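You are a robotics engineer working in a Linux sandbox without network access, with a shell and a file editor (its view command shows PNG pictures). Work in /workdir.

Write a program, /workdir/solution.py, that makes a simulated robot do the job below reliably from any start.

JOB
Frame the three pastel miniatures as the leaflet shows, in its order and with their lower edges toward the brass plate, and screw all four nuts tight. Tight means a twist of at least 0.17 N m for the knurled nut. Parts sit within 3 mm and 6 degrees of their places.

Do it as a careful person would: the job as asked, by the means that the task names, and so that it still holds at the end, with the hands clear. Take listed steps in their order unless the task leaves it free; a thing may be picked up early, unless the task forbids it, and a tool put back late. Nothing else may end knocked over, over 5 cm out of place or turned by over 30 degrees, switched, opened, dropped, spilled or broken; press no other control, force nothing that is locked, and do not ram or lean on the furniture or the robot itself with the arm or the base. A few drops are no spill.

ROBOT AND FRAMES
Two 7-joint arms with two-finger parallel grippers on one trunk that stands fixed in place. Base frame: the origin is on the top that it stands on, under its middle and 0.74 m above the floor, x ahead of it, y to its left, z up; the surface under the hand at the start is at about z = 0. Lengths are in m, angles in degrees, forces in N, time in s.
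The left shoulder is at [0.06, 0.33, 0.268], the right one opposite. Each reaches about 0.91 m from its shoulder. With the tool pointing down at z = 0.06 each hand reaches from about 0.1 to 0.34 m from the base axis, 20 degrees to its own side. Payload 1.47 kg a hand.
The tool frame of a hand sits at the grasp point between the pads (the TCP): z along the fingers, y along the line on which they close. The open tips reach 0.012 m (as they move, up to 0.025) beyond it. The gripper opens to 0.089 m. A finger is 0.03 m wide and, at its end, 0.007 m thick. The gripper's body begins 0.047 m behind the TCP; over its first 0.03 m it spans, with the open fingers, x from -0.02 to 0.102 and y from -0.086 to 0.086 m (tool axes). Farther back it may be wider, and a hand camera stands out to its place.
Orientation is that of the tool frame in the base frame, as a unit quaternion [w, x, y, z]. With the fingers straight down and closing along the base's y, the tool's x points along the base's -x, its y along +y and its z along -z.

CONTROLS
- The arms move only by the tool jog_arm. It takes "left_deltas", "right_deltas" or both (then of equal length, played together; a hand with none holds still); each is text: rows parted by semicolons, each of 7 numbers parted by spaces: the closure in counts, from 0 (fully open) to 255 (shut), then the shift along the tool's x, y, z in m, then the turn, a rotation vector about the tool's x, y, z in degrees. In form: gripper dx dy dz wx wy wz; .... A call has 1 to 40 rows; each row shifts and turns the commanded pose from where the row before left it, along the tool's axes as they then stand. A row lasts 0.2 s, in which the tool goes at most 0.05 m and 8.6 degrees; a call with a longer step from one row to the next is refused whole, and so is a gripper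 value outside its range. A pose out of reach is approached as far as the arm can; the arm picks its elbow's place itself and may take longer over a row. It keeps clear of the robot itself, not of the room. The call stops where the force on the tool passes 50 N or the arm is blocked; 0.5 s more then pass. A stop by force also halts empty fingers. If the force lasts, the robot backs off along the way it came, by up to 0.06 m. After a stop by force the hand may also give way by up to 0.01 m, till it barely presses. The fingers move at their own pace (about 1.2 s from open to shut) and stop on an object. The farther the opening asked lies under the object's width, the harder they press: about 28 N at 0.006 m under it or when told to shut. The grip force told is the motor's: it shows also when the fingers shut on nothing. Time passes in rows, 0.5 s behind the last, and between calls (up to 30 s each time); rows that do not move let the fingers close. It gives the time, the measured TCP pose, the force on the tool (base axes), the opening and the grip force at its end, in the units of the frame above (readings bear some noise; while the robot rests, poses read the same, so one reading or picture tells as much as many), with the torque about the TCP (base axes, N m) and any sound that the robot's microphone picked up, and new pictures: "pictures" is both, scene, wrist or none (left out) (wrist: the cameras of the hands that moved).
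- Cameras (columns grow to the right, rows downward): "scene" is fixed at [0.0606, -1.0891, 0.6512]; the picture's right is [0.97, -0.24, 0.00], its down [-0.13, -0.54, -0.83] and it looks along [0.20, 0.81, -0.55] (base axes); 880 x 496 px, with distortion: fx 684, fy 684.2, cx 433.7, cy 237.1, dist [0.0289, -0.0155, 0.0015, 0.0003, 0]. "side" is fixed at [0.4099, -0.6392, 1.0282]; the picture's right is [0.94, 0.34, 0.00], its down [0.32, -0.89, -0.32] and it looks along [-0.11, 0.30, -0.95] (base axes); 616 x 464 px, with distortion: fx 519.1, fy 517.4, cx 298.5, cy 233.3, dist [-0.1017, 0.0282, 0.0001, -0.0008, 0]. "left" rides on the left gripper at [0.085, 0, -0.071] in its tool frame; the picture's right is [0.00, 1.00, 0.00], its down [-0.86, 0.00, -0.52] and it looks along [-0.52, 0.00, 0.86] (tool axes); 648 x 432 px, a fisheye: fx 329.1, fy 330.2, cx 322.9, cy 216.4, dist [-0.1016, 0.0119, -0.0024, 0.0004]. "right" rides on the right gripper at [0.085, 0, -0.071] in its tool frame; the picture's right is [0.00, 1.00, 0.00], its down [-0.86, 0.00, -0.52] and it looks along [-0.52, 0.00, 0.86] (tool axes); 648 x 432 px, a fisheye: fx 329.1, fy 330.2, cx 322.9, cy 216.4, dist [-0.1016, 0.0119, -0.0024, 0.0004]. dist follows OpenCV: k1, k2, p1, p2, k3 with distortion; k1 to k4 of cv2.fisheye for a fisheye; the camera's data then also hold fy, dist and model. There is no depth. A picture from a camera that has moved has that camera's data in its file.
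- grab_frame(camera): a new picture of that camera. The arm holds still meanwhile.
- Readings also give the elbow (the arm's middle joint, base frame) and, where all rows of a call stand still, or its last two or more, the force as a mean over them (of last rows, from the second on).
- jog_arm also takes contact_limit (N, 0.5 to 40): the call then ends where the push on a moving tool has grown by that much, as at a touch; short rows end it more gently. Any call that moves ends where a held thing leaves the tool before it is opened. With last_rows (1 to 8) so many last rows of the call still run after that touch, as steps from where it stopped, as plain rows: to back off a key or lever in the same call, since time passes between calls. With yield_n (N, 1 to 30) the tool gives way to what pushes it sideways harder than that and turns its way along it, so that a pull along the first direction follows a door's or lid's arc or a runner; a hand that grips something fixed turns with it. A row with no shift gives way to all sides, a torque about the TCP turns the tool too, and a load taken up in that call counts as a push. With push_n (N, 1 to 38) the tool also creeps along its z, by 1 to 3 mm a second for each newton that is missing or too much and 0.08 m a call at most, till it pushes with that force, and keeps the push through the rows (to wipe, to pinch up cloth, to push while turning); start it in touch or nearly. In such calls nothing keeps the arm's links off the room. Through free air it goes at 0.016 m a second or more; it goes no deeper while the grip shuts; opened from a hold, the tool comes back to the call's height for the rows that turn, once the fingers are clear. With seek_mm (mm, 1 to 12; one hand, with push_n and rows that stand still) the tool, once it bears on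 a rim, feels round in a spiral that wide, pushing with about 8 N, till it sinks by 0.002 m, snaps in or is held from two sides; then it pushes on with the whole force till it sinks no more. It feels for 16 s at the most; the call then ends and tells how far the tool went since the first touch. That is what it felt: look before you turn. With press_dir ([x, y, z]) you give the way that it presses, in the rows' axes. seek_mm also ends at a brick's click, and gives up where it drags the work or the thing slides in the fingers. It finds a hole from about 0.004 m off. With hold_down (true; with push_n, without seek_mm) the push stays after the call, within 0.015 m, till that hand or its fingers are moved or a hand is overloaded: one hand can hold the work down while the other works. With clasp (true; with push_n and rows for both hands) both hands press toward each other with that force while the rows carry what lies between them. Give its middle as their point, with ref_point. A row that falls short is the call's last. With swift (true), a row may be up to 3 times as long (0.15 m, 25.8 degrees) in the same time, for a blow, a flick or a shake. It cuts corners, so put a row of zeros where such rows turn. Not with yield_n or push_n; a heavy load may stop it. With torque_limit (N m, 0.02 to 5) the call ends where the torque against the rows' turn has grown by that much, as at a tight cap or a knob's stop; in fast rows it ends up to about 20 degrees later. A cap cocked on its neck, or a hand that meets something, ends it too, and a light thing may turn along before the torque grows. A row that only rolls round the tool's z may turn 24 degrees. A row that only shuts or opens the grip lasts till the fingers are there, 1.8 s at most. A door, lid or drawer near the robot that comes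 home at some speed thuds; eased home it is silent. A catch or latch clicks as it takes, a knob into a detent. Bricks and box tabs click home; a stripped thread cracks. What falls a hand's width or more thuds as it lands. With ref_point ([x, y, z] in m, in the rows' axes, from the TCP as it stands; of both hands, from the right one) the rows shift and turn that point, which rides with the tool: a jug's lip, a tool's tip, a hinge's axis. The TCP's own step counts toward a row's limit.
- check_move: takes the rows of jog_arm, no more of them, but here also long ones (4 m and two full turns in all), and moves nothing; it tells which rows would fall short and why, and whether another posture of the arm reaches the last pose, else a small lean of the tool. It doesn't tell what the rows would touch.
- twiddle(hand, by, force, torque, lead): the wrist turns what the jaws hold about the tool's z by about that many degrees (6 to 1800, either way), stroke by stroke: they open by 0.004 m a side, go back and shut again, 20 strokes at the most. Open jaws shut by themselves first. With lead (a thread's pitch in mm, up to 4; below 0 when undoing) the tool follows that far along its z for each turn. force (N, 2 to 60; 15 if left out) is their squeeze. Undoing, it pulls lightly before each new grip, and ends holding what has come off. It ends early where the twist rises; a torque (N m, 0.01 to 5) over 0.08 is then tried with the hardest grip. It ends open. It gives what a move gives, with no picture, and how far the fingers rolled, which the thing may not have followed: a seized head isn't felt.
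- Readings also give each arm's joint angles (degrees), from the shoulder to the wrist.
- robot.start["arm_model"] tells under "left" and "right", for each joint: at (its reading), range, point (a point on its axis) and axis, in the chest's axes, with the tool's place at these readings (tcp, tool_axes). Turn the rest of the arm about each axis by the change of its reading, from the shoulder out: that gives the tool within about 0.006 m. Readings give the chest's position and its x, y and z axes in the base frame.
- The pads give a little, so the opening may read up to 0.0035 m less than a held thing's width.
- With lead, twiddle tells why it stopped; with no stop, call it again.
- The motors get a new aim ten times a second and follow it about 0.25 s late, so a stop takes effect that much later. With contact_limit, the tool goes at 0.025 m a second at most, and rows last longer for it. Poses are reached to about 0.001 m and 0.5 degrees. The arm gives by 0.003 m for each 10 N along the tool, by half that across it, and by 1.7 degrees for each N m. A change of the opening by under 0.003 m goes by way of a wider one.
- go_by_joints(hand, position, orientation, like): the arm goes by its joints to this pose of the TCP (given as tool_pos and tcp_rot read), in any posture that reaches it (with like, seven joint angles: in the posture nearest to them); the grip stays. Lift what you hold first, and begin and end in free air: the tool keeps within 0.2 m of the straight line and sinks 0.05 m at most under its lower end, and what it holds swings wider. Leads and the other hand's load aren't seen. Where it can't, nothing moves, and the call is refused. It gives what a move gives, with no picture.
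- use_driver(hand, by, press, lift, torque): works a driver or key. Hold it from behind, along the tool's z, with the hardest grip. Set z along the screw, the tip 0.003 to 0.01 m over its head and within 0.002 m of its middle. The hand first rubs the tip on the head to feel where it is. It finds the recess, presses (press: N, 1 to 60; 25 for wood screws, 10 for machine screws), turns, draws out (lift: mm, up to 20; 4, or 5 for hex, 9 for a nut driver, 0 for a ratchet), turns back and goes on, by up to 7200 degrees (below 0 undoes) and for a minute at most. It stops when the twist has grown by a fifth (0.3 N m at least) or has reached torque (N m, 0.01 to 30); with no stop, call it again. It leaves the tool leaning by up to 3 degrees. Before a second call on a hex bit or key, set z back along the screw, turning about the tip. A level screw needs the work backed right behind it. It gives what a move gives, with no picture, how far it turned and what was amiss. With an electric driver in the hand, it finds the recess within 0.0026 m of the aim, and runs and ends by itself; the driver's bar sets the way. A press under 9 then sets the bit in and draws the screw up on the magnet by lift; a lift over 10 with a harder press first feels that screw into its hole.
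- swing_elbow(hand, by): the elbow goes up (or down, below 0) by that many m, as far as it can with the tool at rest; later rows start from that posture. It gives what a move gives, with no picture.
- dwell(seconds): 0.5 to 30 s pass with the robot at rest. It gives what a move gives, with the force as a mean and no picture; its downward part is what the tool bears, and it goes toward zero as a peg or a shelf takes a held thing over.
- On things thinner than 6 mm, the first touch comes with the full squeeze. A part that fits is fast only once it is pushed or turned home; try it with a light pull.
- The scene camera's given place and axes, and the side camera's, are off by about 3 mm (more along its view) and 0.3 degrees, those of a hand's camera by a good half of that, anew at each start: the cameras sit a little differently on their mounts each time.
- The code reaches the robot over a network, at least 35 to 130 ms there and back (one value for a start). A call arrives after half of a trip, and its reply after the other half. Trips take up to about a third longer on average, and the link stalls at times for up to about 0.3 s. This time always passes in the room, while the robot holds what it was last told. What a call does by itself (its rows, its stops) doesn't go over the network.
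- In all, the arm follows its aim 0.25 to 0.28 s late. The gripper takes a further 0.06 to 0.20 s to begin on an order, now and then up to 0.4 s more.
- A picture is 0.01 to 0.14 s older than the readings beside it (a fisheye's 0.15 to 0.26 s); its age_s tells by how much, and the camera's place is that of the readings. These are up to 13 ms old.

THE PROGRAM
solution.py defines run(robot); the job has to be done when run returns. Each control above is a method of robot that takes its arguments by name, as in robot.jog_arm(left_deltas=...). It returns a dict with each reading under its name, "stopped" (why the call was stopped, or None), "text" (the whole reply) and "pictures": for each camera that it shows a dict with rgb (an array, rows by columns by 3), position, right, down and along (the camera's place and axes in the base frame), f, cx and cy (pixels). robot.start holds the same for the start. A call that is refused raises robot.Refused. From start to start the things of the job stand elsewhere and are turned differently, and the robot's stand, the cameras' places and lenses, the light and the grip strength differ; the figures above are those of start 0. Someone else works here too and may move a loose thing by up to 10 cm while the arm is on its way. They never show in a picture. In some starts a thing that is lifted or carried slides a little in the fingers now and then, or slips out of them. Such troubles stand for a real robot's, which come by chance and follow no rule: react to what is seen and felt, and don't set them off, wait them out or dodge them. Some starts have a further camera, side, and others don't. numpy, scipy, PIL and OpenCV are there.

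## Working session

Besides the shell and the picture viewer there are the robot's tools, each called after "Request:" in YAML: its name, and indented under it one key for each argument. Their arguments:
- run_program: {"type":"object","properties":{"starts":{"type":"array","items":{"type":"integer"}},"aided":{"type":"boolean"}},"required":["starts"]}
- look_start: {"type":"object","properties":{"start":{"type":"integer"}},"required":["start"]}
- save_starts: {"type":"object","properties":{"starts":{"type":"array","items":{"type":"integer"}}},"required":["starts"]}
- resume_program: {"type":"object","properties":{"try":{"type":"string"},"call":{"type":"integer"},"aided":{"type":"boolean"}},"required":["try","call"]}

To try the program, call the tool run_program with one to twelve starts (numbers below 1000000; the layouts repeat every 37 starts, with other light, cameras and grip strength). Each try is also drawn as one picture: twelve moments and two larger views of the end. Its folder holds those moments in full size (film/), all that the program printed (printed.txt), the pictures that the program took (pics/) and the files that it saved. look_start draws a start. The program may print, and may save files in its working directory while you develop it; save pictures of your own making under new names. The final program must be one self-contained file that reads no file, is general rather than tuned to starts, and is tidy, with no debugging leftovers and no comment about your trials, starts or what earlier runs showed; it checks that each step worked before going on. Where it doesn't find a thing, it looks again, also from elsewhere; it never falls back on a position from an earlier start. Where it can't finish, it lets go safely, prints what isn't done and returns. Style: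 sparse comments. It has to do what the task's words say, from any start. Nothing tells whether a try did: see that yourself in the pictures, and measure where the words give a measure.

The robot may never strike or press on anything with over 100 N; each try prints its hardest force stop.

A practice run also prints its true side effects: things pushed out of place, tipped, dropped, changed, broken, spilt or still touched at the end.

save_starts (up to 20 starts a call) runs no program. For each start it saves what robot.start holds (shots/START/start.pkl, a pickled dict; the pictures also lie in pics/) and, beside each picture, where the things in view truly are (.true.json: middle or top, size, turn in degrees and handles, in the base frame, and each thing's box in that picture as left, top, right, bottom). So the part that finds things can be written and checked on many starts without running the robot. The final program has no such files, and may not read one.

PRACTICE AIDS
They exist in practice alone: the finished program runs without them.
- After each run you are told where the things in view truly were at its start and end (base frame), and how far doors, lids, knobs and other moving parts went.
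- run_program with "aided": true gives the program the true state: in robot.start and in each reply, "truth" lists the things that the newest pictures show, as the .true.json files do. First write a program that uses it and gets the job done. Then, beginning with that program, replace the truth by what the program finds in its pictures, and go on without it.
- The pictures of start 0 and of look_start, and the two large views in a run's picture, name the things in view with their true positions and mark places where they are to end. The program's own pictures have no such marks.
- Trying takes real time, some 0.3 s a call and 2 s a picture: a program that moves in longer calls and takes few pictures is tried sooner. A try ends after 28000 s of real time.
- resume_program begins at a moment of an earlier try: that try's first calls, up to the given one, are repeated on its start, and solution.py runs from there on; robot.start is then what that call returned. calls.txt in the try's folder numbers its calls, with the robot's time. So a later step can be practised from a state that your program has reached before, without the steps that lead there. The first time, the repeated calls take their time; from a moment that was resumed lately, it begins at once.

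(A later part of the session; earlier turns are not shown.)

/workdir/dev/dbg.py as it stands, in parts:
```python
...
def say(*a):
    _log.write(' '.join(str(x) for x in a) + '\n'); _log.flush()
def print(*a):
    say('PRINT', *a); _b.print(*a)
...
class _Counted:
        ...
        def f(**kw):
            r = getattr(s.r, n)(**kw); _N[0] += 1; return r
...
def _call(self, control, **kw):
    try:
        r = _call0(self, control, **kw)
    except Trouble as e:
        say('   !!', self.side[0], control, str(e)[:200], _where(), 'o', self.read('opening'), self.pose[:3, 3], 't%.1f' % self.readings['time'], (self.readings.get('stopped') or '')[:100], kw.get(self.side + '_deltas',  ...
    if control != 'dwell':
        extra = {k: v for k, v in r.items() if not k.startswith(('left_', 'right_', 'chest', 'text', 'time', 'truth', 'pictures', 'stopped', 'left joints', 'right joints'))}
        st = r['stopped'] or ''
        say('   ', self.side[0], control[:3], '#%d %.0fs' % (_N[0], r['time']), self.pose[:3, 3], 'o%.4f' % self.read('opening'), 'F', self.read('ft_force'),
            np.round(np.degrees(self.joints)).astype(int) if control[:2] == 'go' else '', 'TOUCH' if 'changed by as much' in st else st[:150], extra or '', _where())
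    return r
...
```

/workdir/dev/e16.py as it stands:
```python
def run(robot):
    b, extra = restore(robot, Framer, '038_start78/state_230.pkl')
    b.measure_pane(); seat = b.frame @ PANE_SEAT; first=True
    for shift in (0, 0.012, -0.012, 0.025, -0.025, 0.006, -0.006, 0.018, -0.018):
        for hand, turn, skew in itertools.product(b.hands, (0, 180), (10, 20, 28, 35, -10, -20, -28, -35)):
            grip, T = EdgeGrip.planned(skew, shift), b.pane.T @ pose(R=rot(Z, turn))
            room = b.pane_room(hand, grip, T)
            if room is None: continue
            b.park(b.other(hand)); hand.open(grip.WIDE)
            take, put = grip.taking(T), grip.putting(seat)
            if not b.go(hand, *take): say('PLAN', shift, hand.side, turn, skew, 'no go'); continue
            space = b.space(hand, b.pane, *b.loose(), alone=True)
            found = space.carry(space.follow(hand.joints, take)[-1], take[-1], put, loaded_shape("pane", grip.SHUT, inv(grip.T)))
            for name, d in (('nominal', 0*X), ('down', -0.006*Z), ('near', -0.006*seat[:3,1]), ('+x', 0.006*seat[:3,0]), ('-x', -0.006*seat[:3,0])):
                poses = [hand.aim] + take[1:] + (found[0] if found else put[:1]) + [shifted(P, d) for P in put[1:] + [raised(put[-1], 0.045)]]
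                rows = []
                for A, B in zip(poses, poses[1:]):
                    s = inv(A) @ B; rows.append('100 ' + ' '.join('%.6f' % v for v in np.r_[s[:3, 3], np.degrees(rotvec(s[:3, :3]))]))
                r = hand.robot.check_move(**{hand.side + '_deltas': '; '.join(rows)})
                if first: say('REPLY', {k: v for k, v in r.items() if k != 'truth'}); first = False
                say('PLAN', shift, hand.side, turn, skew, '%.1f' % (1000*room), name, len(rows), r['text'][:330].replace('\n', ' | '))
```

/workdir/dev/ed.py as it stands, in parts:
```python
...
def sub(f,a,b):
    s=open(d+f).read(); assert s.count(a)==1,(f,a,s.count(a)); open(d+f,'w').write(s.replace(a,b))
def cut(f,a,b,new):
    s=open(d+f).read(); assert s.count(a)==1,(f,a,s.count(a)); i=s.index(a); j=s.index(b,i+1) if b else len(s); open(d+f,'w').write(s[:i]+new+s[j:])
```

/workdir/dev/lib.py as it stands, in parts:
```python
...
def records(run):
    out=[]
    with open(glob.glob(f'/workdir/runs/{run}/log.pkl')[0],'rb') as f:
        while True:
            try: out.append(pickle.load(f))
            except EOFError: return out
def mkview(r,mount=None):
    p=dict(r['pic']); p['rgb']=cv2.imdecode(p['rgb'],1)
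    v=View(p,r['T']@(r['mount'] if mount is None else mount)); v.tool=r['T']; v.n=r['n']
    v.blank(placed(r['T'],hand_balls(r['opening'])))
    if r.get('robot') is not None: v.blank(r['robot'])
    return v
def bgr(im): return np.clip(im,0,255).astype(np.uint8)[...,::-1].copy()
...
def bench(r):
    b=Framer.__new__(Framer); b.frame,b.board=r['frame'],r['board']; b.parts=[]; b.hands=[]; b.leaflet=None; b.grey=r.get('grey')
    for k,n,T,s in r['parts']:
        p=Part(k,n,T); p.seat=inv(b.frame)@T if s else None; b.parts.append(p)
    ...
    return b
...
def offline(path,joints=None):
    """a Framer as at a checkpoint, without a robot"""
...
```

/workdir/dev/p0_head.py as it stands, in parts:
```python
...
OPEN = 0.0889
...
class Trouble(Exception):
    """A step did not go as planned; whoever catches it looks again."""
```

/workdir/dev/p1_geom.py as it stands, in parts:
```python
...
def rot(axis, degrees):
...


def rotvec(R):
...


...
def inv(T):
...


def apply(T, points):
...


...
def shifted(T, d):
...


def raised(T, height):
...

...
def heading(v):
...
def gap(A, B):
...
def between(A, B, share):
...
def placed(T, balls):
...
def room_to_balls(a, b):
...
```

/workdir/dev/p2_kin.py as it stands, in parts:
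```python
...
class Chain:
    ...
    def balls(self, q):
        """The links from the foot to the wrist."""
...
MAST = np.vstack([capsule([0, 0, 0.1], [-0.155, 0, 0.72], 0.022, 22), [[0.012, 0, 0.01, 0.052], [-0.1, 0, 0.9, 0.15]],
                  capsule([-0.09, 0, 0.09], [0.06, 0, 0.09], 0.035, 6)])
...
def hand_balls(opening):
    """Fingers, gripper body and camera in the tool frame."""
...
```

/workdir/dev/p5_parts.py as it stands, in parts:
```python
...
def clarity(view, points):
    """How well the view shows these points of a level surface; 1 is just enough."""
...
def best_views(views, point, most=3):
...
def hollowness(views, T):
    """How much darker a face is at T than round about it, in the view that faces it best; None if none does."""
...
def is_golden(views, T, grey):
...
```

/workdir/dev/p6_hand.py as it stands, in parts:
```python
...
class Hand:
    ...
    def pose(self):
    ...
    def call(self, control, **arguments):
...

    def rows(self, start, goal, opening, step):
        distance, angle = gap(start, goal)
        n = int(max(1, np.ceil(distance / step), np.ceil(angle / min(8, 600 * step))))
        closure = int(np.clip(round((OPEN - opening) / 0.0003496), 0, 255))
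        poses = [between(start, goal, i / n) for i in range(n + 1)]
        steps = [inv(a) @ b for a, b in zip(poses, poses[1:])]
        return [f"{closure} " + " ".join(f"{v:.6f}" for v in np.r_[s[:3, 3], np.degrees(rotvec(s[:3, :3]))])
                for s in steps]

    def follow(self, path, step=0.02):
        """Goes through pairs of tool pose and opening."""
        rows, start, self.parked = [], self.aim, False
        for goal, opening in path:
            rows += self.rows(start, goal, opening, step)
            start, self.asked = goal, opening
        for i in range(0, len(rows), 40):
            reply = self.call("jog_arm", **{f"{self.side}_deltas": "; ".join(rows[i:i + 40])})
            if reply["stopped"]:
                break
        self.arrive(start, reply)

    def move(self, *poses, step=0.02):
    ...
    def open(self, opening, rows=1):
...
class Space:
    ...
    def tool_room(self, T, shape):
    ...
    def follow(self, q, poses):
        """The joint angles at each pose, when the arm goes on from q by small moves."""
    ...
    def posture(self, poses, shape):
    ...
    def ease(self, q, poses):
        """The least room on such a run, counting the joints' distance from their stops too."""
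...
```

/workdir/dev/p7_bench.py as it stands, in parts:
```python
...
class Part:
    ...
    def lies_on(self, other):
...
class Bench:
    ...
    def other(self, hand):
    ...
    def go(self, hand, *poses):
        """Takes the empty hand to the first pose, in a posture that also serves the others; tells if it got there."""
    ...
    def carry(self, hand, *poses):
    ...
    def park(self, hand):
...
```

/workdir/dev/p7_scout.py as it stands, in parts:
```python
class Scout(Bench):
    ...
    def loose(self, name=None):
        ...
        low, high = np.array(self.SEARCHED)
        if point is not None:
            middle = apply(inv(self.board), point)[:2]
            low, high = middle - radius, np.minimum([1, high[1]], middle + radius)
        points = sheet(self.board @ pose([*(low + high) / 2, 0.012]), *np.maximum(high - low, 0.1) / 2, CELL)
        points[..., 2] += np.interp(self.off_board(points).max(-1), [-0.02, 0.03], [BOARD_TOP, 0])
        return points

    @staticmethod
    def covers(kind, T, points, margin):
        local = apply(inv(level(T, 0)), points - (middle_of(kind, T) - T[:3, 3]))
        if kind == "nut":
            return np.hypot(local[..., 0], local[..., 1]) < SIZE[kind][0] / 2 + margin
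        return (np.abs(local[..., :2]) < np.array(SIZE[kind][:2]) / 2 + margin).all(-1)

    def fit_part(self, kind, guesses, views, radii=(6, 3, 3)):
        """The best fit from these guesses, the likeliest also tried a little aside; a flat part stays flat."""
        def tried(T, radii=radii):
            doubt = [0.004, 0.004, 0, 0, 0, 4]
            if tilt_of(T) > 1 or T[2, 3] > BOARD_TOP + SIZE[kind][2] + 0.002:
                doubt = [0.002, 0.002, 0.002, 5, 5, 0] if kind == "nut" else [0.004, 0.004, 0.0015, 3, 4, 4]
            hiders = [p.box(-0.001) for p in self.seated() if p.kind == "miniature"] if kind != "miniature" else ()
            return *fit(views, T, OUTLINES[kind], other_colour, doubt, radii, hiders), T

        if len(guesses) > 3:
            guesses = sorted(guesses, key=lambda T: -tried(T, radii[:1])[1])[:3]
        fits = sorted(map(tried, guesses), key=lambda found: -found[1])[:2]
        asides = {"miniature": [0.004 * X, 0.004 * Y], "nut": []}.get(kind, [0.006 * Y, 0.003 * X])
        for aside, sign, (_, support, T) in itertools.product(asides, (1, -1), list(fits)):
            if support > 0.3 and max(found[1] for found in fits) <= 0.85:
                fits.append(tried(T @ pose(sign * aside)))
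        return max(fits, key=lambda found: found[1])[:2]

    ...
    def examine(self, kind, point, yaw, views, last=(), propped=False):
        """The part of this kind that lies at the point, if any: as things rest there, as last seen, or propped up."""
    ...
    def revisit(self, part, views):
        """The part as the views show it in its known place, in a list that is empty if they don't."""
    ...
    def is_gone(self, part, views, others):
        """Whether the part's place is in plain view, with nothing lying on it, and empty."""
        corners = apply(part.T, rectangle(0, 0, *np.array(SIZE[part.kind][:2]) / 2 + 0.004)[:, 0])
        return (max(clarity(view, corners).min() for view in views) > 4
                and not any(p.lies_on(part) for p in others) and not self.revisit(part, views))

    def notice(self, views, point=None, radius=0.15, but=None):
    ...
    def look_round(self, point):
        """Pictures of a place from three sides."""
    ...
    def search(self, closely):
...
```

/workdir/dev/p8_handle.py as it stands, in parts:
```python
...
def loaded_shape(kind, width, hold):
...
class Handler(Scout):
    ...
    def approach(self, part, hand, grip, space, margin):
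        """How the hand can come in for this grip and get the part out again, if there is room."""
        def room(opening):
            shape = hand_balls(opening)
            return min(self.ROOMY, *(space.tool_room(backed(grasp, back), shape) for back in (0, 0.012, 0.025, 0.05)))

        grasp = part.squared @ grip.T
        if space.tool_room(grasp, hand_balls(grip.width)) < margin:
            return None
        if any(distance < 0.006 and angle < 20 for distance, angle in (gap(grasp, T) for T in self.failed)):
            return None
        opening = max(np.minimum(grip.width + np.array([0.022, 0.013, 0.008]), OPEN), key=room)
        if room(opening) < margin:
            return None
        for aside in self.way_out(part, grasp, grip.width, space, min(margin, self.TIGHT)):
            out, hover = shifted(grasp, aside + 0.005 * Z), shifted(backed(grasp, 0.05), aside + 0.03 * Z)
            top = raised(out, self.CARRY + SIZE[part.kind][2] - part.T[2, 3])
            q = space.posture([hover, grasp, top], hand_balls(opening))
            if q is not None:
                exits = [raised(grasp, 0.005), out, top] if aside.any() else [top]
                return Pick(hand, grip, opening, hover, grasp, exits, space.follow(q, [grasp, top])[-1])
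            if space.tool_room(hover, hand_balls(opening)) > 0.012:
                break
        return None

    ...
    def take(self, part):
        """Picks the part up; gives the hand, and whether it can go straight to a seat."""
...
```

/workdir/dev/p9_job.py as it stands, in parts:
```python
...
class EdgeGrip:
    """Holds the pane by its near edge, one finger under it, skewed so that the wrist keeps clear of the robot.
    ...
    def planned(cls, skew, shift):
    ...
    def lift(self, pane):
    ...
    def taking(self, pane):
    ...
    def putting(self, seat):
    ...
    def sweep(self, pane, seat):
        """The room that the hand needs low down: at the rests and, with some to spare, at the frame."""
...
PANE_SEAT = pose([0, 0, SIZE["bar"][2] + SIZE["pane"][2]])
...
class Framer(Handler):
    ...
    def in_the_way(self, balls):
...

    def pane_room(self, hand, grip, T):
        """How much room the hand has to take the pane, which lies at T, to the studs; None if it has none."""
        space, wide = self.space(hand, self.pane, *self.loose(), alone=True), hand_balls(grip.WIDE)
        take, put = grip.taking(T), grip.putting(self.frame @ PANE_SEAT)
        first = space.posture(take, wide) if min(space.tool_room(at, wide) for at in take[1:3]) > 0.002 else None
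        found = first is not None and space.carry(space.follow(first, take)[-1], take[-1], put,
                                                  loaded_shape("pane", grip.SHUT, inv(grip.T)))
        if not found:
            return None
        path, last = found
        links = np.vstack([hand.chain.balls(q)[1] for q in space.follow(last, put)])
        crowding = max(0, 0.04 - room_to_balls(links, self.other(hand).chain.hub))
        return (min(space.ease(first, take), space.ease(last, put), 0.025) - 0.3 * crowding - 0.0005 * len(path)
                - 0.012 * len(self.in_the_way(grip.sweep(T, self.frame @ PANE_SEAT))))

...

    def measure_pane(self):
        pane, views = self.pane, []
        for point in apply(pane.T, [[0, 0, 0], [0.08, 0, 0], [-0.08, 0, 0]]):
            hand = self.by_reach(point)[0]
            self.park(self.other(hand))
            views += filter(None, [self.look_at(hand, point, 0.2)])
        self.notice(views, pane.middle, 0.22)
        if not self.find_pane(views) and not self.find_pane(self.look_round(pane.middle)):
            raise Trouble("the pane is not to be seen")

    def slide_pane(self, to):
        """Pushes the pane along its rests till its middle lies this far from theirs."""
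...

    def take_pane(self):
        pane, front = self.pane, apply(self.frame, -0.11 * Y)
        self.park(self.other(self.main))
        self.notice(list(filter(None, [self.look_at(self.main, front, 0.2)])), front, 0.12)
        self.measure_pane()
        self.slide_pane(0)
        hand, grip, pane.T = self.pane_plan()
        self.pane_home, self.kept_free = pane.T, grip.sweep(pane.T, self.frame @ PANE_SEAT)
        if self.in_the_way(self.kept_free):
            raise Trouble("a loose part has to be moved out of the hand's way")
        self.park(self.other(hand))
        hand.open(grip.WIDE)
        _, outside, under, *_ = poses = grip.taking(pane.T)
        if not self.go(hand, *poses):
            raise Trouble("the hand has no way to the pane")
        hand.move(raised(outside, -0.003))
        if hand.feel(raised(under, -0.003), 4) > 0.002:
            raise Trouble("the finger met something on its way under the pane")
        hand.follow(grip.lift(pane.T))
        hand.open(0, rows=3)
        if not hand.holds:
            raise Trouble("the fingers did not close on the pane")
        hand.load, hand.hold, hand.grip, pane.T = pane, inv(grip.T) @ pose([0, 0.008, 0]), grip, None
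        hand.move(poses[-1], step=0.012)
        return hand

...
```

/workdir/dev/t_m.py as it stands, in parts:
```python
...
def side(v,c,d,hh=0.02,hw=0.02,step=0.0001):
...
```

```bash
cd /workdir; grep "PLAN\|REPLY\|CRASH" runs/039_start78/log.txt | cut -c1-420; cd dev; cat > t_u2.py <<'E'
from lib import *
R=records('038_start126'); r=R[62]; v=mkview(r); b=bench(r)
nuts=[p for p in b.parts if p.kind=='nut']
ims=[bgr(v.rgb)]
for p in nuts:
    s=b.examine(p.kind,p.middle,heading(p.T[:3,0]),[v],[p.T]); T,su=b.fit_part('nut',[p.T],[v])
    print(p.middle,su,s and s.support,is_golden([v],T,b.grey),hollowness([v],T),b.is_gone(p,[v],[]))
cv2.imwrite('/workdir/v/a.png',cv2.resize(ims[0],None,fx=1.6,fy=1.6))
E
python3 t_u2.py; grep -n "def is_golden" -A16 p5_parts.py
```

```text
REPLY {'stopped': None, 'text': "left hand would fall short: row 13, 14 (row 13: the arm would meet the robot's body; short by 0.017 m and 0.0 degrees; no clear posture reaches the last pose from here; it does with the tool turned by [-9.0, -7.0, -9.0] degrees about the base axes)", 'left hand would fall short': "row 13, 14 (row 13: the arm would meet the robot's body; short by 0.017 m and 0.0 degrees; no clear postu
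PLAN 0 left 180 28 -10.9 nominal 14 left hand would fall short: row 13, 14 (row 13: the arm would meet the robot's body; short by 0.017 m and 0.0 degrees; no clear posture reaches the last pose from here; it does with the tool turned by [-9.0, -7.0, -9.0] degrees about the base axes)
PLAN 0 left 180 28 -10.9 down 14 left hand would fall short: row 12, 13, 14 (row 12: the arm would meet the robot's body; short by 0.003 m and 6.0 degrees; no clear posture reaches the last pose from here; it does with the tool turned by [-9.0, -7.0, -9.0] degrees about the base axes)
PLAN 0 left 180 28 -10.9 near 14 left hand would fall short: row 11, 12, 13, 14 (row 11: the arm would meet the robot's body; short by 0.011 m and 0.0 degrees; no clear posture reaches the last pose from here; it does with the tool turned by [-9.0, -7.0, -9.0] degrees about the base axes)
PLAN 0 left 180 28 -10.9 +x 14 left hand would fall short: row 12, 13, 14 (row 12: the arm would meet the robot's body; short by 0.007 m and 16.0 degrees; no clear posture reaches the last pose from here; it does with the tool turned by [-9.0, -7.0, -9.0] degrees about the base axes)
PLAN 0 left 180 28 -10.9 -x 14 every row is in reach
PLAN 0 left 180 35 -6.0 nominal 14 every row is in reach
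PLAN 0 left 180 35 -6.0 down 14 every row is in reach
PLAN 0 left 180 35 -6.0 near 14 left hand would fall short: row 12 (row 12: the arm would meet the robot's body; short by 0.008 m and 15.0 degrees; another posture of the arm reaches the last pose)
PLAN 0 left 180 35 -6.0 +x 14 every row is in reach
PLAN 0 left 180 35 -6.0 -x 14 every row is in reach
PLAN 0.012 left 180 35 -6.3 nominal 14 left hand would fall short: row 11, 12 (row 11: the arm would meet the robot's body; short by 0.01 m and 0.0 degrees; another posture of the arm reaches the last pose)
PLAN 0.012 left 180 35 -6.3 down 14 left hand would fall short: row 11, 12, 13 (row 11: the arm would meet the robot's body; short by 0.017 m and 0.0 degrees; another posture of the arm reaches the last pose)
PLAN 0.012 left 180 35 -6.3 near 14 left hand would fall short: row 11, 12, 13, 14 (row 11: the arm would meet the robot's body; short by 0.011 m and 0.0 degrees; no clear posture reaches the last pose from here; it does with the tool turned by [-10.0, -6.0, -9.0] degrees about the base axes)
PLAN 0.012 left 180 35 -6.3 +x 14 left hand would fall short: row 11, 12, 13, 14 (row 11: the arm would meet the robot's body; short by 0.011 m and 0.0 degrees; no clear posture reaches the last pose from here; it does with the tool turned by [-10.0, -6.0, -9.0] degrees about the base axes)
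PLAN 0.012 left 180 35 -6.3 -x 14 every row is in reach
PLAN -0.025 left 180 10 -16.5 nominal 14 every row is in reach
PLAN -0.025 left 180 10 -16.5 down 14 every row is in reach
PLAN -0.025 left 180 10 -16.5 near 14 left hand would fall short: row 13, 14 (row 13: the arm would meet the robot's body; short by 0.005 m and 0.0 degrees; no clear posture reaches the last pose from here; it does with the tool turned by [-7.0, 1.0, -13.0] degrees about the base axes)
PLAN -0.025 left 180 10 -16.5 +x 14 left hand would fall short: row 14 (row 14: the arm would meet the robot's body; short by 0.014 m and 0.0 degrees; another posture of the arm reaches the last pose)
PLAN -0.025 left 180 10 -16.5 -x 14 every row is in reach
PLAN 0.006 left 180 35 -3.7 nominal 14 every row is in reach
PLAN 0.006 left 180 35 -3.7 down 14 left hand would fall short: row 12, 13 (row 12: the arm would meet the robot's body; short by 0.005 m and 9.0 degrees; another posture of the arm reaches the last pose)
PLAN 0.006 left 180 35 -3.7 near 14 left hand would fall short: row 11, 12 (row 11: the arm would meet the robot's body; short by 0.011 m and 0.0 degrees; another posture of the arm reaches the last pose)
PLAN 0.006 left 180 35 -3.7 +x 14 left hand would fall short: row 11, 12 (row 11: the arm would meet the robot's body; short by 0.009 m and 0.0 degrees; another posture of the arm reaches the last pose)
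PLAN 0.006 left 180 35 -3.7 -x 14 every row is in reach
[ 0.321 -0.463  0.018] 0.8085106382978723 0.8085106382978723 True 4.9591064e-05 False
[ 0.294 -0.291  0.018] 0.8148148148148148 0.8148148148148148 True -0.014715672 False
[ 0.312 -0.243  0.018] 0.5212108730418987 None True -0.04880476 True
[ 0.215 -0.27   0.014] 0.7419354838709677 0.7866726072320187 True None False
175:def is_golden(views, T, grey):
176-    points = middle_of("nut", T) + np.vstack([circle(0, 0, 0.004, r, 12)[:, 0] for r in (0.004, 0.008, 0.0105)])
177-    seen = [tints(view.sample(view.project(points)))[view.shows(view.project(points))] - grey for view in views]
178-    return any(np.percentile(t[:, 1] - t[:, 0] + 0.4 * np.maximum(t[:, 2], 0), 70) > 0.35 for t in seen if len(t))
```

View /workdir/v/a.png

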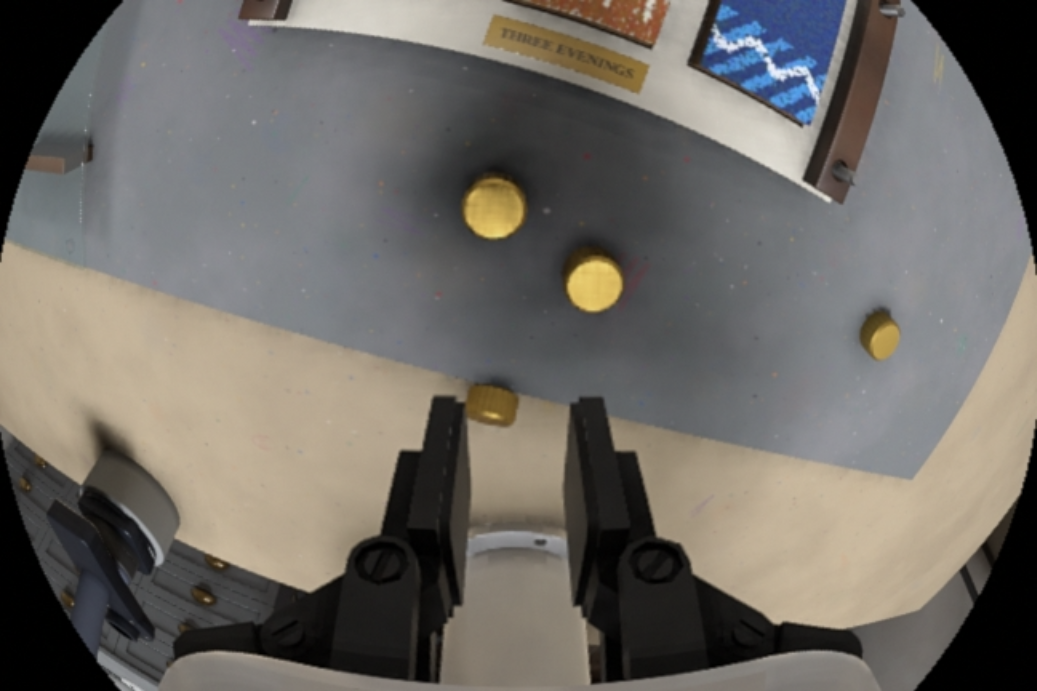

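```bash
cd /workdir/dev; cat p4_fit.py | sed -n 1,135p; sed -n 1,80p p5_parts.py
```

```text
# ---------------------------------------------------------------- fitting outlines to pictures
# An outline maps the eye's place to points on a thing's visible edges, the edges' directions and the way out.

def rectangle(x, y, half_x, half_y, z=0.0, step=0.004):
    rows = []
    for out, along, a, b in ((X, Y, half_x, half_y), (Y, X, half_y, half_x)):
        for side in (1, -1):
            rows += [[[x, y, z] + side * a * out + s * along, along, side * out]
                     for s in np.linspace(0.003 - b, b - 0.003, int(2 * b / step))]
    return np.array(rows)


MAT_EDGES = np.vstack([rectangle(0, 0, *np.array(SIZE["frame"][:2]) / 2, step=0.005)]
                      + [rectangle(x, WINDOW_Y, *WINDOW_HALF, step=0.005) * [[1], [1], [-1]] for x in WINDOW_X]
                      + [rectangle(0, -0.0485, 0.03, 0.0065, 0.0007, 0.003) * [[1], [1], [-1]]])


def mat_outline(eye):
    return MAT_EDGES


BOARD_EDGES = rectangle(*BOARD_MIDDLE, *BOARD_HALF, BOARD_TOP, 0.012)


def board_outline(eye):
    return BOARD_EDGES


LEAFLET_SLOPE = rot(X, 60)
LEAFLET_EDGES = rectangle(0, 0.1485, 0.21, 0.1485, step=0.006)
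LEAFLET_EDGES = LEAFLET_EDGES[LEAFLET_EDGES[:, 0, 1] < 0.2] @ LEAFLET_SLOPE.T


def leaflet_outline(eye):
    return LEAFLET_EDGES


def circle(x, y, z, radius, n=20):
    turn = np.linspace(0, 2 * np.pi, n, endpoint=False)
    out = np.c_[np.cos(turn), np.sin(turn), 0 * turn]
    return np.stack([[x, y, z] + radius * out, np.cross(Z, out), out], 1)


def box_outline(size, marks=()):
    half, edges = np.array(size) / 2, []
    for (a, b, c), sb, sc in itertools.product(((0, 1, 2), (1, 0, 2), (2, 0, 1)), (1, -1), (1, -1)):
        along, out = np.eye(3)[a], sb * np.eye(3)[b] + sc * np.eye(3)[c]
        steps = np.linspace(0.0025 - half[a], half[a] - 0.0025, int(size[a] / (0.003 if size[a] > 0.03 else 0.002)) - 1)
        edges.append((b, sb, c, sc, np.array([[out * half + s * along - half[2] * Z, along, out] for s in steps])))

    def outline(eye):
        e = eye + half[2] * Z
        facing = [(int(sb * e[b] > half[b]) + int(sc * e[c] > half[c]), c == 2 and sc == 1, rows)
                  for b, sb, c, sc, rows in edges]
        return np.vstack([rows for front, top, rows in facing if front == 1 or (front == 2 and top)] + list(marks))
    return outline


NUT_RIMS = [circle(0, 0, z, radius, 48) for radius, z in ((0.011, 0), (0.0125, -0.002), (0.0125, -0.014),
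                                                          (0.0095, -0.016))]


def nut_outline(eye):
    r, out = SIZE["nut"][0] / 2, NUT_RIMS[0][:, 2]
    faces, rows = [Z, 4 * out + 3 * Z, out, 2 * out - 3 * Z, -Z], []
    for i, rim in enumerate(NUT_RIMS):
        before, after = (((eye - rim[:, 0]) * face).sum(1) > 0 for face in faces[i:i + 2])
        edges = np.stack([rim[:, 0], rim[:, 1], unit(faces[i]) + unit(faces[i + 1])], 1)
        rows.append(edges[(before != after) | (before & (i == 0))])
    if np.hypot(*eye[:2]) > 3 * r:
        for side in (1, -1):
            n = rot(Z, heading(eye) + side * np.degrees(np.arccos(r / np.hypot(*eye[:2])))) @ X
            rows.append([[r * n + z * Z, Z, n] for z in np.linspace(-0.003, -0.013, 6)])
    return np.vstack(rows)


OUTLINES = {"miniature": box_outline(SIZE["miniature"]), "nut": nut_outline,
            "bar": box_outline(SIZE["bar"], [circle(0, y, 0, 0.0049) for y in STUDS[:2, 1]]),
            "edgewise bar": box_outline(SIZE["edgewise bar"])}


PANE_EDGES = np.vstack([rectangle(0, 0, *np.array(SIZE["pane"][:2]) / 2)]
                       + [circle(*stud, 0, 0.0039, 12) * [[1], [1], [-1]] for stud in STUDS])


def pane_outline(eye):
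    return PANE_EDGES


def far_edge_outline(eye):
    return PANE_EDGES[PANE_EDGES[:, 0, 1] > SIZE["pane"][1] / 2 - 0.001]


def outline_at(T, outline):
    """The outline of a thing that stands at T."""
    def moved(eye):
        edges = outline(apply(inv(T), eye)) @ T[:3, :3].T
        edges[:, 0] += T[:3, 3]
        return edges
    return moved


def other_colour(inside, outside):
    return np.linalg.norm(inside - outside, axis=-1) / np.sqrt(3)


def whiter_inside(inside, outside):
    return np.maximum(inside[..., 2] - outside[..., 2], 0)


def brighter_inside(inside, outside):
    return np.maximum(inside.mean(-1) - outside.mean(-1), 0)


def veiled_inside(inside, outside):
    return np.maximum((inside - outside) @ [-1.67, 2.33, 0.33], 0)


def find_edges(view, T, outline, contrast, radius, hiders):
    """For each visible outline point: its place, the pixel shift per m of its motion, the contrast across it."""
    edges = outline(apply(inv(T), view.eye))
    points, along, out = apply(T, edges[:, 0]), edges[:, 1] @ T[:3, :3].T, edges[:, 2] @ T[:3, :3].T
    pixels = view.project(points)
    slope = np.stack([view.project(points + 1e-4 * axis) - pixels for axis in np.eye(3)], -1) / 1e-4
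    tangent = unit(np.einsum("nij,nj->ni", slope, along))
    normal = tangent[:, ::-1] * [-1, 1]
    normal *= np.where(np.einsum("ni,nij,nj->n", normal, slope, out) < 0, -1, 1)[:, None]
    seen = view.shows(pixels + 2 * normal) & view.shows(pixels - 2 * normal)
    if hiders:
        seen &= ~behind(view.eye, points, hiders)
    if not seen.any():
        return None
    points, pixels, tangent, normal = points[seen], pixels[seen], tangent[seen], normal[seen]


# ---------------------------------------------------------------- finding the loose parts
# Redness, yellowness and lightness against the grey board, in bands from a miniature's upper edge to its lower.
LOOKS = {"sunset": [[0.21, 0.24, 0.26, 0.26, 0.21, -0.12, -0.17, -0.10, 0.10, 0.11],
                    [-0.08, 0.02, 0.14, 0.25, 0.28, -0.19, -0.22, -0.07, 0.22, 0.23],
                    [0.26, 0.30, 0.31, 0.33, 0.31, -0.01, 0.01, 0.10, 0.29, 0.29]],
         "birch": [[0.19, 0.18, 0.20, 0.20, 0.13, 0.03, 0.03, 0.24, 0.30, 0.38],
                   [0.57, 0.59, 0.63, 0.60, 0.40, 0.18, 0.14, 0.37, 0.45, 0.56],
                   [0.16, 0.18, 0.18, 0.16, 0.09, -0.01, -0.07, 0.00, -0.03, -0.16]],
         "moonlight": [[-0.24, -0.24, -0.21, -0.24, -0.25, -0.26, -0.36, -0.23, -0.28, -0.39],
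                       [-0.55, -0.56, -0.50, -0.56, -0.59, -0.59, -0.56, -0.33, -0.42, -0.58],
                       [-0.45, -0.44, -0.36, -0.47, -0.50, -0.49, -0.28, 0.02, -0.10, -0.30]]}
CELL, GRAIN = 0.002, 0.0005


def kind_of(name):
    return "miniature" if name in ORDER else name


def tints(rgb):
    r, g, b = np.moveaxis(np.log(rgb + 6), -1, 0)
    return np.stack([r - g, (r + g) / 2 - b, (r + g + b) / 3], -1)


def clarity(view, points):
    """How well the view shows these points of a level surface; 1 is just enough."""
    way = view.eye - points
    distance = np.linalg.norm(way, axis=-1)
    inside = np.minimum(cv2.distanceTransform(view.usable, cv2.DIST_L2, 3) / 20, 1)
    return (way[..., 2] / distance) ** 6 / distance ** 4 / 3 * view.sample(view.project(points), inside)


def chart(views, ground):
    """The tints on a grid of points as the views together show them, and the clarity there."""
    weights = [clarity(view, ground) for view in views]
    total = sum(weights) + 1e-9
    rgb = sum(view.sample(view.project(ground)) * weight[..., None] for view, weight in zip(views, weights))
    return tints(rgb / total[..., None]).astype(np.float32), total


def edges_by_heading(image, shown):
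    """For every fifth degree, how plainly the chart's tint changes that way at each cell, from 0 to 1."""
    inner = cv2.erode(shown.astype(np.uint8), np.ones((3, 3), np.uint8))[..., None]
    x, y = (cv2.Sobel(image / np.float32([0.08, 0.13, 0.2]), -1, dx, 1 - dx, scale=0.25) * inner for dx in (0, 1))
    xx, xy, yy = (x * x).sum(2), (x * y).sum(2), (y * y).sum(2)
    edges = {}
    for yaw in range(0, 180, 5):
        c, s = np.float32(rot(Z, yaw)[:2, 0])
        across = np.clip(c * c * xx + 2 * c * s * xy + s * s * yy, 0, xx + yy)
        plain = np.clip(np.sqrt(across) - 1.2 * np.sqrt(xx + yy - across), 0, 1)
        edges[yaw] = cv2.dilate(plain, np.ones((2, 2), np.uint8), anchor=(0, 0))
    return edges


def gathered(image, offsets):
    """At each cell, the image's mean over these offsets from it."""
    cells = np.round(offsets[:, :2] / CELL - 0.5).astype(int)
    pad = np.abs(cells).max()
    padded, (n, m) = np.pad(image, pad), image.shape
    return sum(padded[i:i + n, j:j + m] for i, j in cells + pad) / len(cells)


def peaks(score, least, most):
    tops = np.argwhere((score > least) & (score == cv2.dilate(score, np.ones((5, 5), np.uint8))))
    kept = []
    for at in sorted(map(tuple, tops), key=lambda at: -score[at]):
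        if len(kept) < most and all(np.hypot(*np.subtract(at, other)) * CELL > 0.018 for other in kept):
            kept.append(at)
    return kept


def spot_boxes(kind, edges, image):
    """Cells and yaws at which the chart shows the outline of a miniature, a bar or the pane."""
    half, scores, light = np.array(SIZE[kind][:2]) / 2, [], image[..., 2]
    pits = np.clip((cv2.blur(light, (9, 9)) - cv2.blur(light, (2, 2), anchor=(0, 0))) / 0.3, 0, 1)
    for yaw in edges:
        R, sides = rot(Z, yaw), []
        for a, b in ((0, 1), (1, 0)):
            line = np.linspace(-1, 1, int(half[b] / 0.004) + 2)[:, None] * (half[b] - 0.003) * R[:, b]
```

```bash
cd /workdir/dev; cat > t_u2.py <<'E'
from lib import *
import re
b=offline('038_start78/state_230.pkl'); hand=b.left; seat=b.frame@PANE_SEAT
for l in open('/workdir/runs/039_start78/log.txt'):
    if not l.startswith('PLAN'): continue
    w=l.split(); shift,turn,skew,name=float(w[1]),int(w[3]),int(w[4]),w[6]
    grip,T=EdgeGrip.planned(skew,shift),b.pane.T@pose(R=rot(Z,turn)); take,put=grip.taking(T),grip.putting(seat)
    space=b.space(hand,b.pane,*b.loose(),alone=True)
    d=dict(nominal=0*X,down=-0.006*Z,near=-0.006*seat[:3,1]); d['+x']=0.006*seat[:3,0]; d['-x']=-d['+x']
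    first=space.posture(take,hand_balls(0.056))
    if first is None: continue
    found=space.carry(space.follow(first,take)[-1],take[-1],put,loaded_shape("pane",grip.SHUT,inv(grip.T)))
    if not found: continue
    poses=[shifted(P,d[name]) for P in put[1:]+[raised(put[-1],0.045)]]
    m=re.search(r'short: row ([0-9, ]+)',l); bad=[int(x) for x in m.group(1).split(',')] if m else []
    o=[]
    for k,(q,P) in enumerate(zip(space.follow(found[1],poses)[1:],poses)):
        A=np.vstack([hand.chain.balls(q)[1],placed(P,hand_balls(0.054))])[9:]
        B=np.vstack([MAST,b.right.balls()[:7]])
        D=np.linalg.norm(A[:,None,:3]-B[None,:,:3],axis=2)-A[:,None,3]-B[None,:,3]
        i,j=np.unravel_index(D.argmin(),D.shape)
        o.append('%s%4.1f(%d,%d)'%('*' if 11+k in bad else ' ',1000*D.min(),i+9,j-len(MAST)))
    print('%6.3f %d %-8s'%(shift,skew,name),'  '.join(o))
print(hand_balls(0.054)[-9:], len(hand_balls(0.054))+32)
E
python3 t_u2.py
```

```text
 0.000 28 nominal   33.7(96,2)   30.4(100,2)  *13.1(100,2)  *13.1(96,4)
 0.000 28 down      34.2(96,2)  *30.6(100,2)  *12.1(100,2)  *12.3(100,3)
 0.000 28 near     *28.1(96,2)  *24.8(100,2)  * 8.7(100,2)  * 8.5(96,4)
 0.000 28 +x        31.0(97,2)  *28.4(100,2)  * 9.5(100,2)  * 9.5(96,4)
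 0.000 28 -x        36.0(96,2)   32.7(100,2)   17.0(100,2)   16.9(96,4)
 0.000 35 nominal   28.1(28,-1)   31.3(100,2)   23.4(101,3)   23.1(96,4)
 0.000 35 down      27.3(28,-1)   31.5(100,2)   22.5(100,2)   22.7(100,3)
 0.000 35 near      27.8(28,-1)  *26.1(100,2)   19.3(101,3)   19.1(101,4)
 0.000 35 +x        33.3(96,2)   28.4(100,2)   19.0(100,2)   18.7(96,4)
 0.000 35 -x        22.2(28,-1)   34.4(100,2)   27.7(101,3)   27.6(101,4)
 0.012 35 nominal  *30.8(96,2)  *25.8(100,2)   14.8(100,2)   14.5(96,4)
 0.012 35 down     *31.3(96,2)  *26.0(100,2)  *13.8(100,2)   14.0(100,3)
 0.012 35 near     *25.3(96,2)  *20.4(100,2)  *10.7(100,2)  *10.4(96,4)
 0.012 35 +x       *28.6(96,2)  *23.5(100,2)  *10.8(100,2)  *10.5(96,4)
 0.012 35 -x        33.3(96,2)   28.4(100,2)   19.0(100,2)   18.7(96,4)
-0.025 10 nominal   32.4(98,2)   37.4(99,3)   15.0(97,3)   14.9(97,4)
-0.025 10 down      32.8(98,2)   37.9(99,3)   15.7(97,3)   15.5(97,4)
-0.025 10 near      27.8(98,2)   33.4(99,3)  *10.3(97,3)  *10.1(97,4)
-0.025 10 +x        28.4(99,2)   33.0(99,3)   11.1(98,3)  *11.2(98,4)
-0.025 10 -x        36.3(98,2)   41.8(99,3)   18.7(97,3)   18.6(97,4)
 0.006 35 nominal   33.3(96,2)   28.4(100,2)   19.0(100,2)   18.7(96,4)
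 0.006 35 down      33.3(28,-1)  *28.6(100,2)  *18.1(100,2)   18.3(100,3)
 0.006 35 near     *27.9(96,2)  *23.1(100,2)   15.0(101,3)   14.8(101,4)
 0.006 35 +x       *30.8(96,2)  *25.8(100,2)   14.8(100,2)   14.5(96,4)
 0.006 35 -x        28.1(28,-1)   31.3(100,2)   23.4(101,3)   23.1(96,4)
[[ 0.    -0.012 -0.125  0.037]
 [ 0.    -0.008 -0.15   0.037]
 [ 0.089  0.    -0.078  0.019]
 [ 0.074  0.    -0.099  0.019]
 [ 0.06   0.    -0.119  0.019]
 [ 0.045  0.    -0.14   0.019]
 [ 0.089  0.008 -0.075  0.019]
 [ 0.089 -0.008 -0.075  0.019]
 [-0.05   0.    -0.15   0.028]] 103
```

```bash
cd /workdir/dev; tail -8 ../runs/039_start78/calls.txt; python3 - <<'E'
from ed import *
cut('p6_hand.py','    def rows(self, start, goal, opening, step):','    def follow(self, path, step=0.02):','''    @staticmethod
    def row(start, goal, opening):
        closure, step = int(np.clip(round((OPEN - opening) / 0.0003496), 0, 255)), inv(start) @ goal
        return f"{closure} " + " ".join(f"{v:.6f}" for v in np.r_[step[:3, 3], np.degrees(rotvec(step[:3, :3]))])

    def rows(self, start, goal, opening, step):
        distance, angle = gap(start, goal)
        n = int(max(1, np.ceil(distance / step), np.ceil(angle / min(8, 600 * step))))
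        poses = [between(start, goal, i / n) for i in range(n + 1)]
        return [self.row(a, b, opening) for a, b in zip(poses, poses[1:])]

    def reaches(self, poses):
        """Whether the robot itself finds all these poses in reach, one after the other."""
        rows = [self.row(a, b, self.asked) for a, b in zip([self.aim] + poses, poses)]
        return "fall short" not in self.call("check_move", **{f"{self.side}_deltas": "; ".join(rows[:40])})["text"]

''')
cut('p9_job.py','    def pane_room(self, hand, grip, T):','    def measure_pane(self):','''    def pane_way(self, hand, grip, T):
        """The poses on which the hand can carry the pane, which lies at T, to the studs, and a mark for their room."""
        space, wide = self.space(hand, self.pane, *self.loose(), alone=True), hand_balls(grip.WIDE)
        take, put = grip.taking(T), grip.putting(self.frame @ PANE_SEAT)
        first = space.posture(take, wide) if min(space.tool_room(at, wide) for at in take[1:3]) > 0.002 else None
        found = first is not None and space.carry(space.follow(first, take)[-1], take[-1], put,
                                                  loaded_shape("pane", grip.SHUT, inv(grip.T)))
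        if not found:
            return None, 0
        path, last = found
        links = np.vstack([hand.chain.balls(q)[1] for q in space.follow(last, put)])
        crowding = max(0, 0.04 - room_to_balls(links, self.other(hand).chain.hub))
        return path, (min(space.ease(first, take), space.ease(last, put), 0.025) - 0.3 * crowding - 0.0005 * len(path)
                      - 0.012 * len(self.in_the_way(grip.sweep(T, self.frame @ PANE_SEAT))))

    def pane_plans(self):
        """Hand, grip, the pane as it faces them and the way, the roomiest first; the nearer hand had better watch."""
        plans = []
        for shift in (0, 0.012, -0.012, 0.025, -0.025, 0.006, -0.006, 0.018, -0.018):
            for hand, turn, skew in itertools.product(self.hands, (0, 180), (10, 20, 28, 35, -10, -20, -28, -35)):
                grip, T = EdgeGrip.planned(skew, shift), self.pane.T @ pose(R=rot(Z, turn))
                path, mark = self.pane_way(hand, grip, T)
                mark -= abs(skew) / 9000 + abs(shift) / 20 + 0.003 * (hand is self.main)
                plans += [(mark, hand, grip, T, path)] if path else []
            plans.sort(key=lambda plan: -plan[0])
            while plans and plans[0][0] > 0.008:
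                yield plans.pop(0)[1:]
        yield from (plan[1:] for plan in plans)

    def reach_for_pane(self):
        """Brings a hand before the pane, for a grip that the robot can keep all the way, if possible with ease."""
        seat = self.frame @ PANE_SEAT
        for spare in (0.006, 0):
            for hand, grip, T, path in self.pane_plans():
                self.kept_free, take = grip.sweep(T, seat), grip.taking(T)
                if self.in_the_way(self.kept_free):
                    raise Trouble("a loose part has to be moved out of the hand's way")
                self.park(self.other(hand))
                hand.open(grip.WIDE)
                put = grip.putting(seat @ pose([0, -spare, -spare / 2]))
                if self.go(hand, *take) and hand.reaches(take[1:] + path + put[1:3]):
                    return hand, grip, T
        raise Trouble("no hand can take the pane to the frame")

''')
cut('p9_job.py','    def take_pane(self):','        hand.move(raised(outside, -0.003))','''    def take_pane(self):
        pane = self.pane
        self.look_round(apply(self.frame, -0.11 * Y))
        self.measure_pane()
        self.slide_pane(0)
        hand, grip, self.pane_home = self.reach_for_pane()
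        _, outside, under, _, top = grip.taking(self.pane_home)
''')
sub('p9_job.py','hand.follow(grip.lift(pane.T))','hand.follow(grip.lift(self.pane_home))')
sub('p9_job.py','''        hand.move(poses[-1], step=0.012)
''','''        hand.move(top, step=0.012)
''')
sub('p7_scout.py','''        return (max(clarity(view, corners).min() for view in views) > 4
                and not any(p.lies_on(part) for p in others) and not self.revisit(part, views))
''','''        return (max(clarity(view, corners).min() for view in views) > 4 and not any(p.lies_on(part) for p in others)
                and not (part.kind == "nut" and is_golden(best_views(views, part.middle, 1), part.T, self.grey))
                and not self.revisit(part, views))
''')
sub('p8_handle.py','''            if q is not None:
                exits =''','''            if q is not None and (margin < self.ROOMY or space.ease(q, [grasp, top]) > 0.008):
                exits =''')
sub('dbg.py',"""    if control != 'dwell':
""","""    if control == 'check_move': say('   ', self.side[0], 'CHECK', r['text'][:200])
    elif control != 'dwell':
""")
E
grep -n "def best_views" -A6 p*.py; sed -n 135,178p p5_parts.py
```

```text
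272 407.3 s check_move
273 410.0 s jog_arm
274 411.2 s go_by_joints
275 411.4 s check_move
276 411.5 s check_move
277 411.6 s check_move
278 411.7 s check_move
279 411.8 s check_move
p5_parts.py:96:def best_views(views, point, most=3):
p5_parts.py-97-    ranked = sorted(((clarity(view, point[None])[0], i) for i, view in enumerate(views)), reverse=True)
p5_parts.py-98-    return [views[i] for clear, i in ranked[:most] if clear > 0.3]
p5_parts.py-99-
p5_parts.py-100-
p5_parts.py-101-def hollowness(views, T):
p5_parts.py-102-    """How much darker a face is at T than round about it, in the view that faces it best; None if none does."""
    for name, turn in itertools.product(ORDER, (0, 180)):
        look = np.array(LOOKS[name]).T[::1 if turn else -1][seen] * (1 - 0.55 * veil) - 0.04 * veil * X
        a, b = ((c - shading @ np.linalg.pinv(shading) @ c * Z - c.mean(0) * [0.6, 0.6, 0]) / [0.06, 0.1, 0.2]
                for c in (look, bands[:, :3]))
        strength = np.clip((a * b).sum() / (a * a).sum(), 0.6, 1.4)
        matches.append((np.sqrt(np.mean((b / strength - a) ** 2)), name, turn))
    (mismatch, name, turn), (second, _, _) = sorted(matches)[:2]
    return (name, T @ pose(R=rot(Z, turn))) if mismatch < min(1.2, 0.7 * second) else None


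def grain(view, T, margin=0):
    """The fine detail of a miniature's face as if seen from straight above, with a margin of so many cells."""
    pixels = view.project(sheet(T, 0.025 + margin * GRAIN, 0.036 + margin * GRAIN, GRAIN))
    image, shown = np.log(view.sample(pixels) + 6), view.shows(pixels)[..., None].astype(np.float32)
    smooth = cv2.GaussianBlur(image * shown, (0, 0), 4) / (cv2.GaussianBlur(shown, (0, 0), 4)[..., None] + 1e-6)
    return np.clip(image - smooth, -0.25, 0.25) * shown


def match_face(view, T, face, motions):
    """Slides T, and tries these other motions of it, till the face seen earlier lies on the view's; also how well."""
    def slid(T, margin):
        likeness = cv2.matchTemplate(grain(view, T, margin), face, cv2.TM_CCORR_NORMED)
        likeness = cv2.resize(likeness, None, fx=5, fy=5, interpolation=cv2.INTER_CUBIC)
        at = np.unravel_index(likeness.argmax(), likeness.shape)
        return T @ pose([*((np.array(at) - 2) / 5 - margin) * GRAIN, 0]), float(likeness[at])

    steps = np.array(list(itertools.product((0, 1, -1), repeat=len(motions)))) @ motions
    best = max((slid(T @ twist(size * step), 32) for size in (1, 2) for step in steps), key=lambda found: found[1])
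    for size in (0.5, 0.5, 0.25, 0.25, 0.12, 0.06):
        best = max((slid(best[0] @ twist(size * step), 8) for step in steps), key=lambda found: found[1])
    return best


def is_brown(views, T, grey):
    points = sheet(T, 0.003, 0.051, 0.003).reshape(-1, 3)
    seen = np.vstack([tints(view.sample(view.project(points)))[view.shows(view.project(points))] for view in views])
    red, _, light = np.median(seen, 0) - grey if len(seen) else np.zeros(3)
    return red > 0.08 and light < red / 2


def is_golden(views, T, grey):
    points = middle_of("nut", T) + np.vstack([circle(0, 0, 0.004, r, 12)[:, 0] for r in (0.004, 0.008, 0.0105)])
    seen = [tints(view.sample(view.project(points)))[view.shows(view.project(points))] - grey for view in views]
    return any(np.percentile(t[:, 1] - t[:, 0] + 0.4 * np.maximum(t[:, 2], 0), 70) > 0.35 for t in seen if len(t))
```

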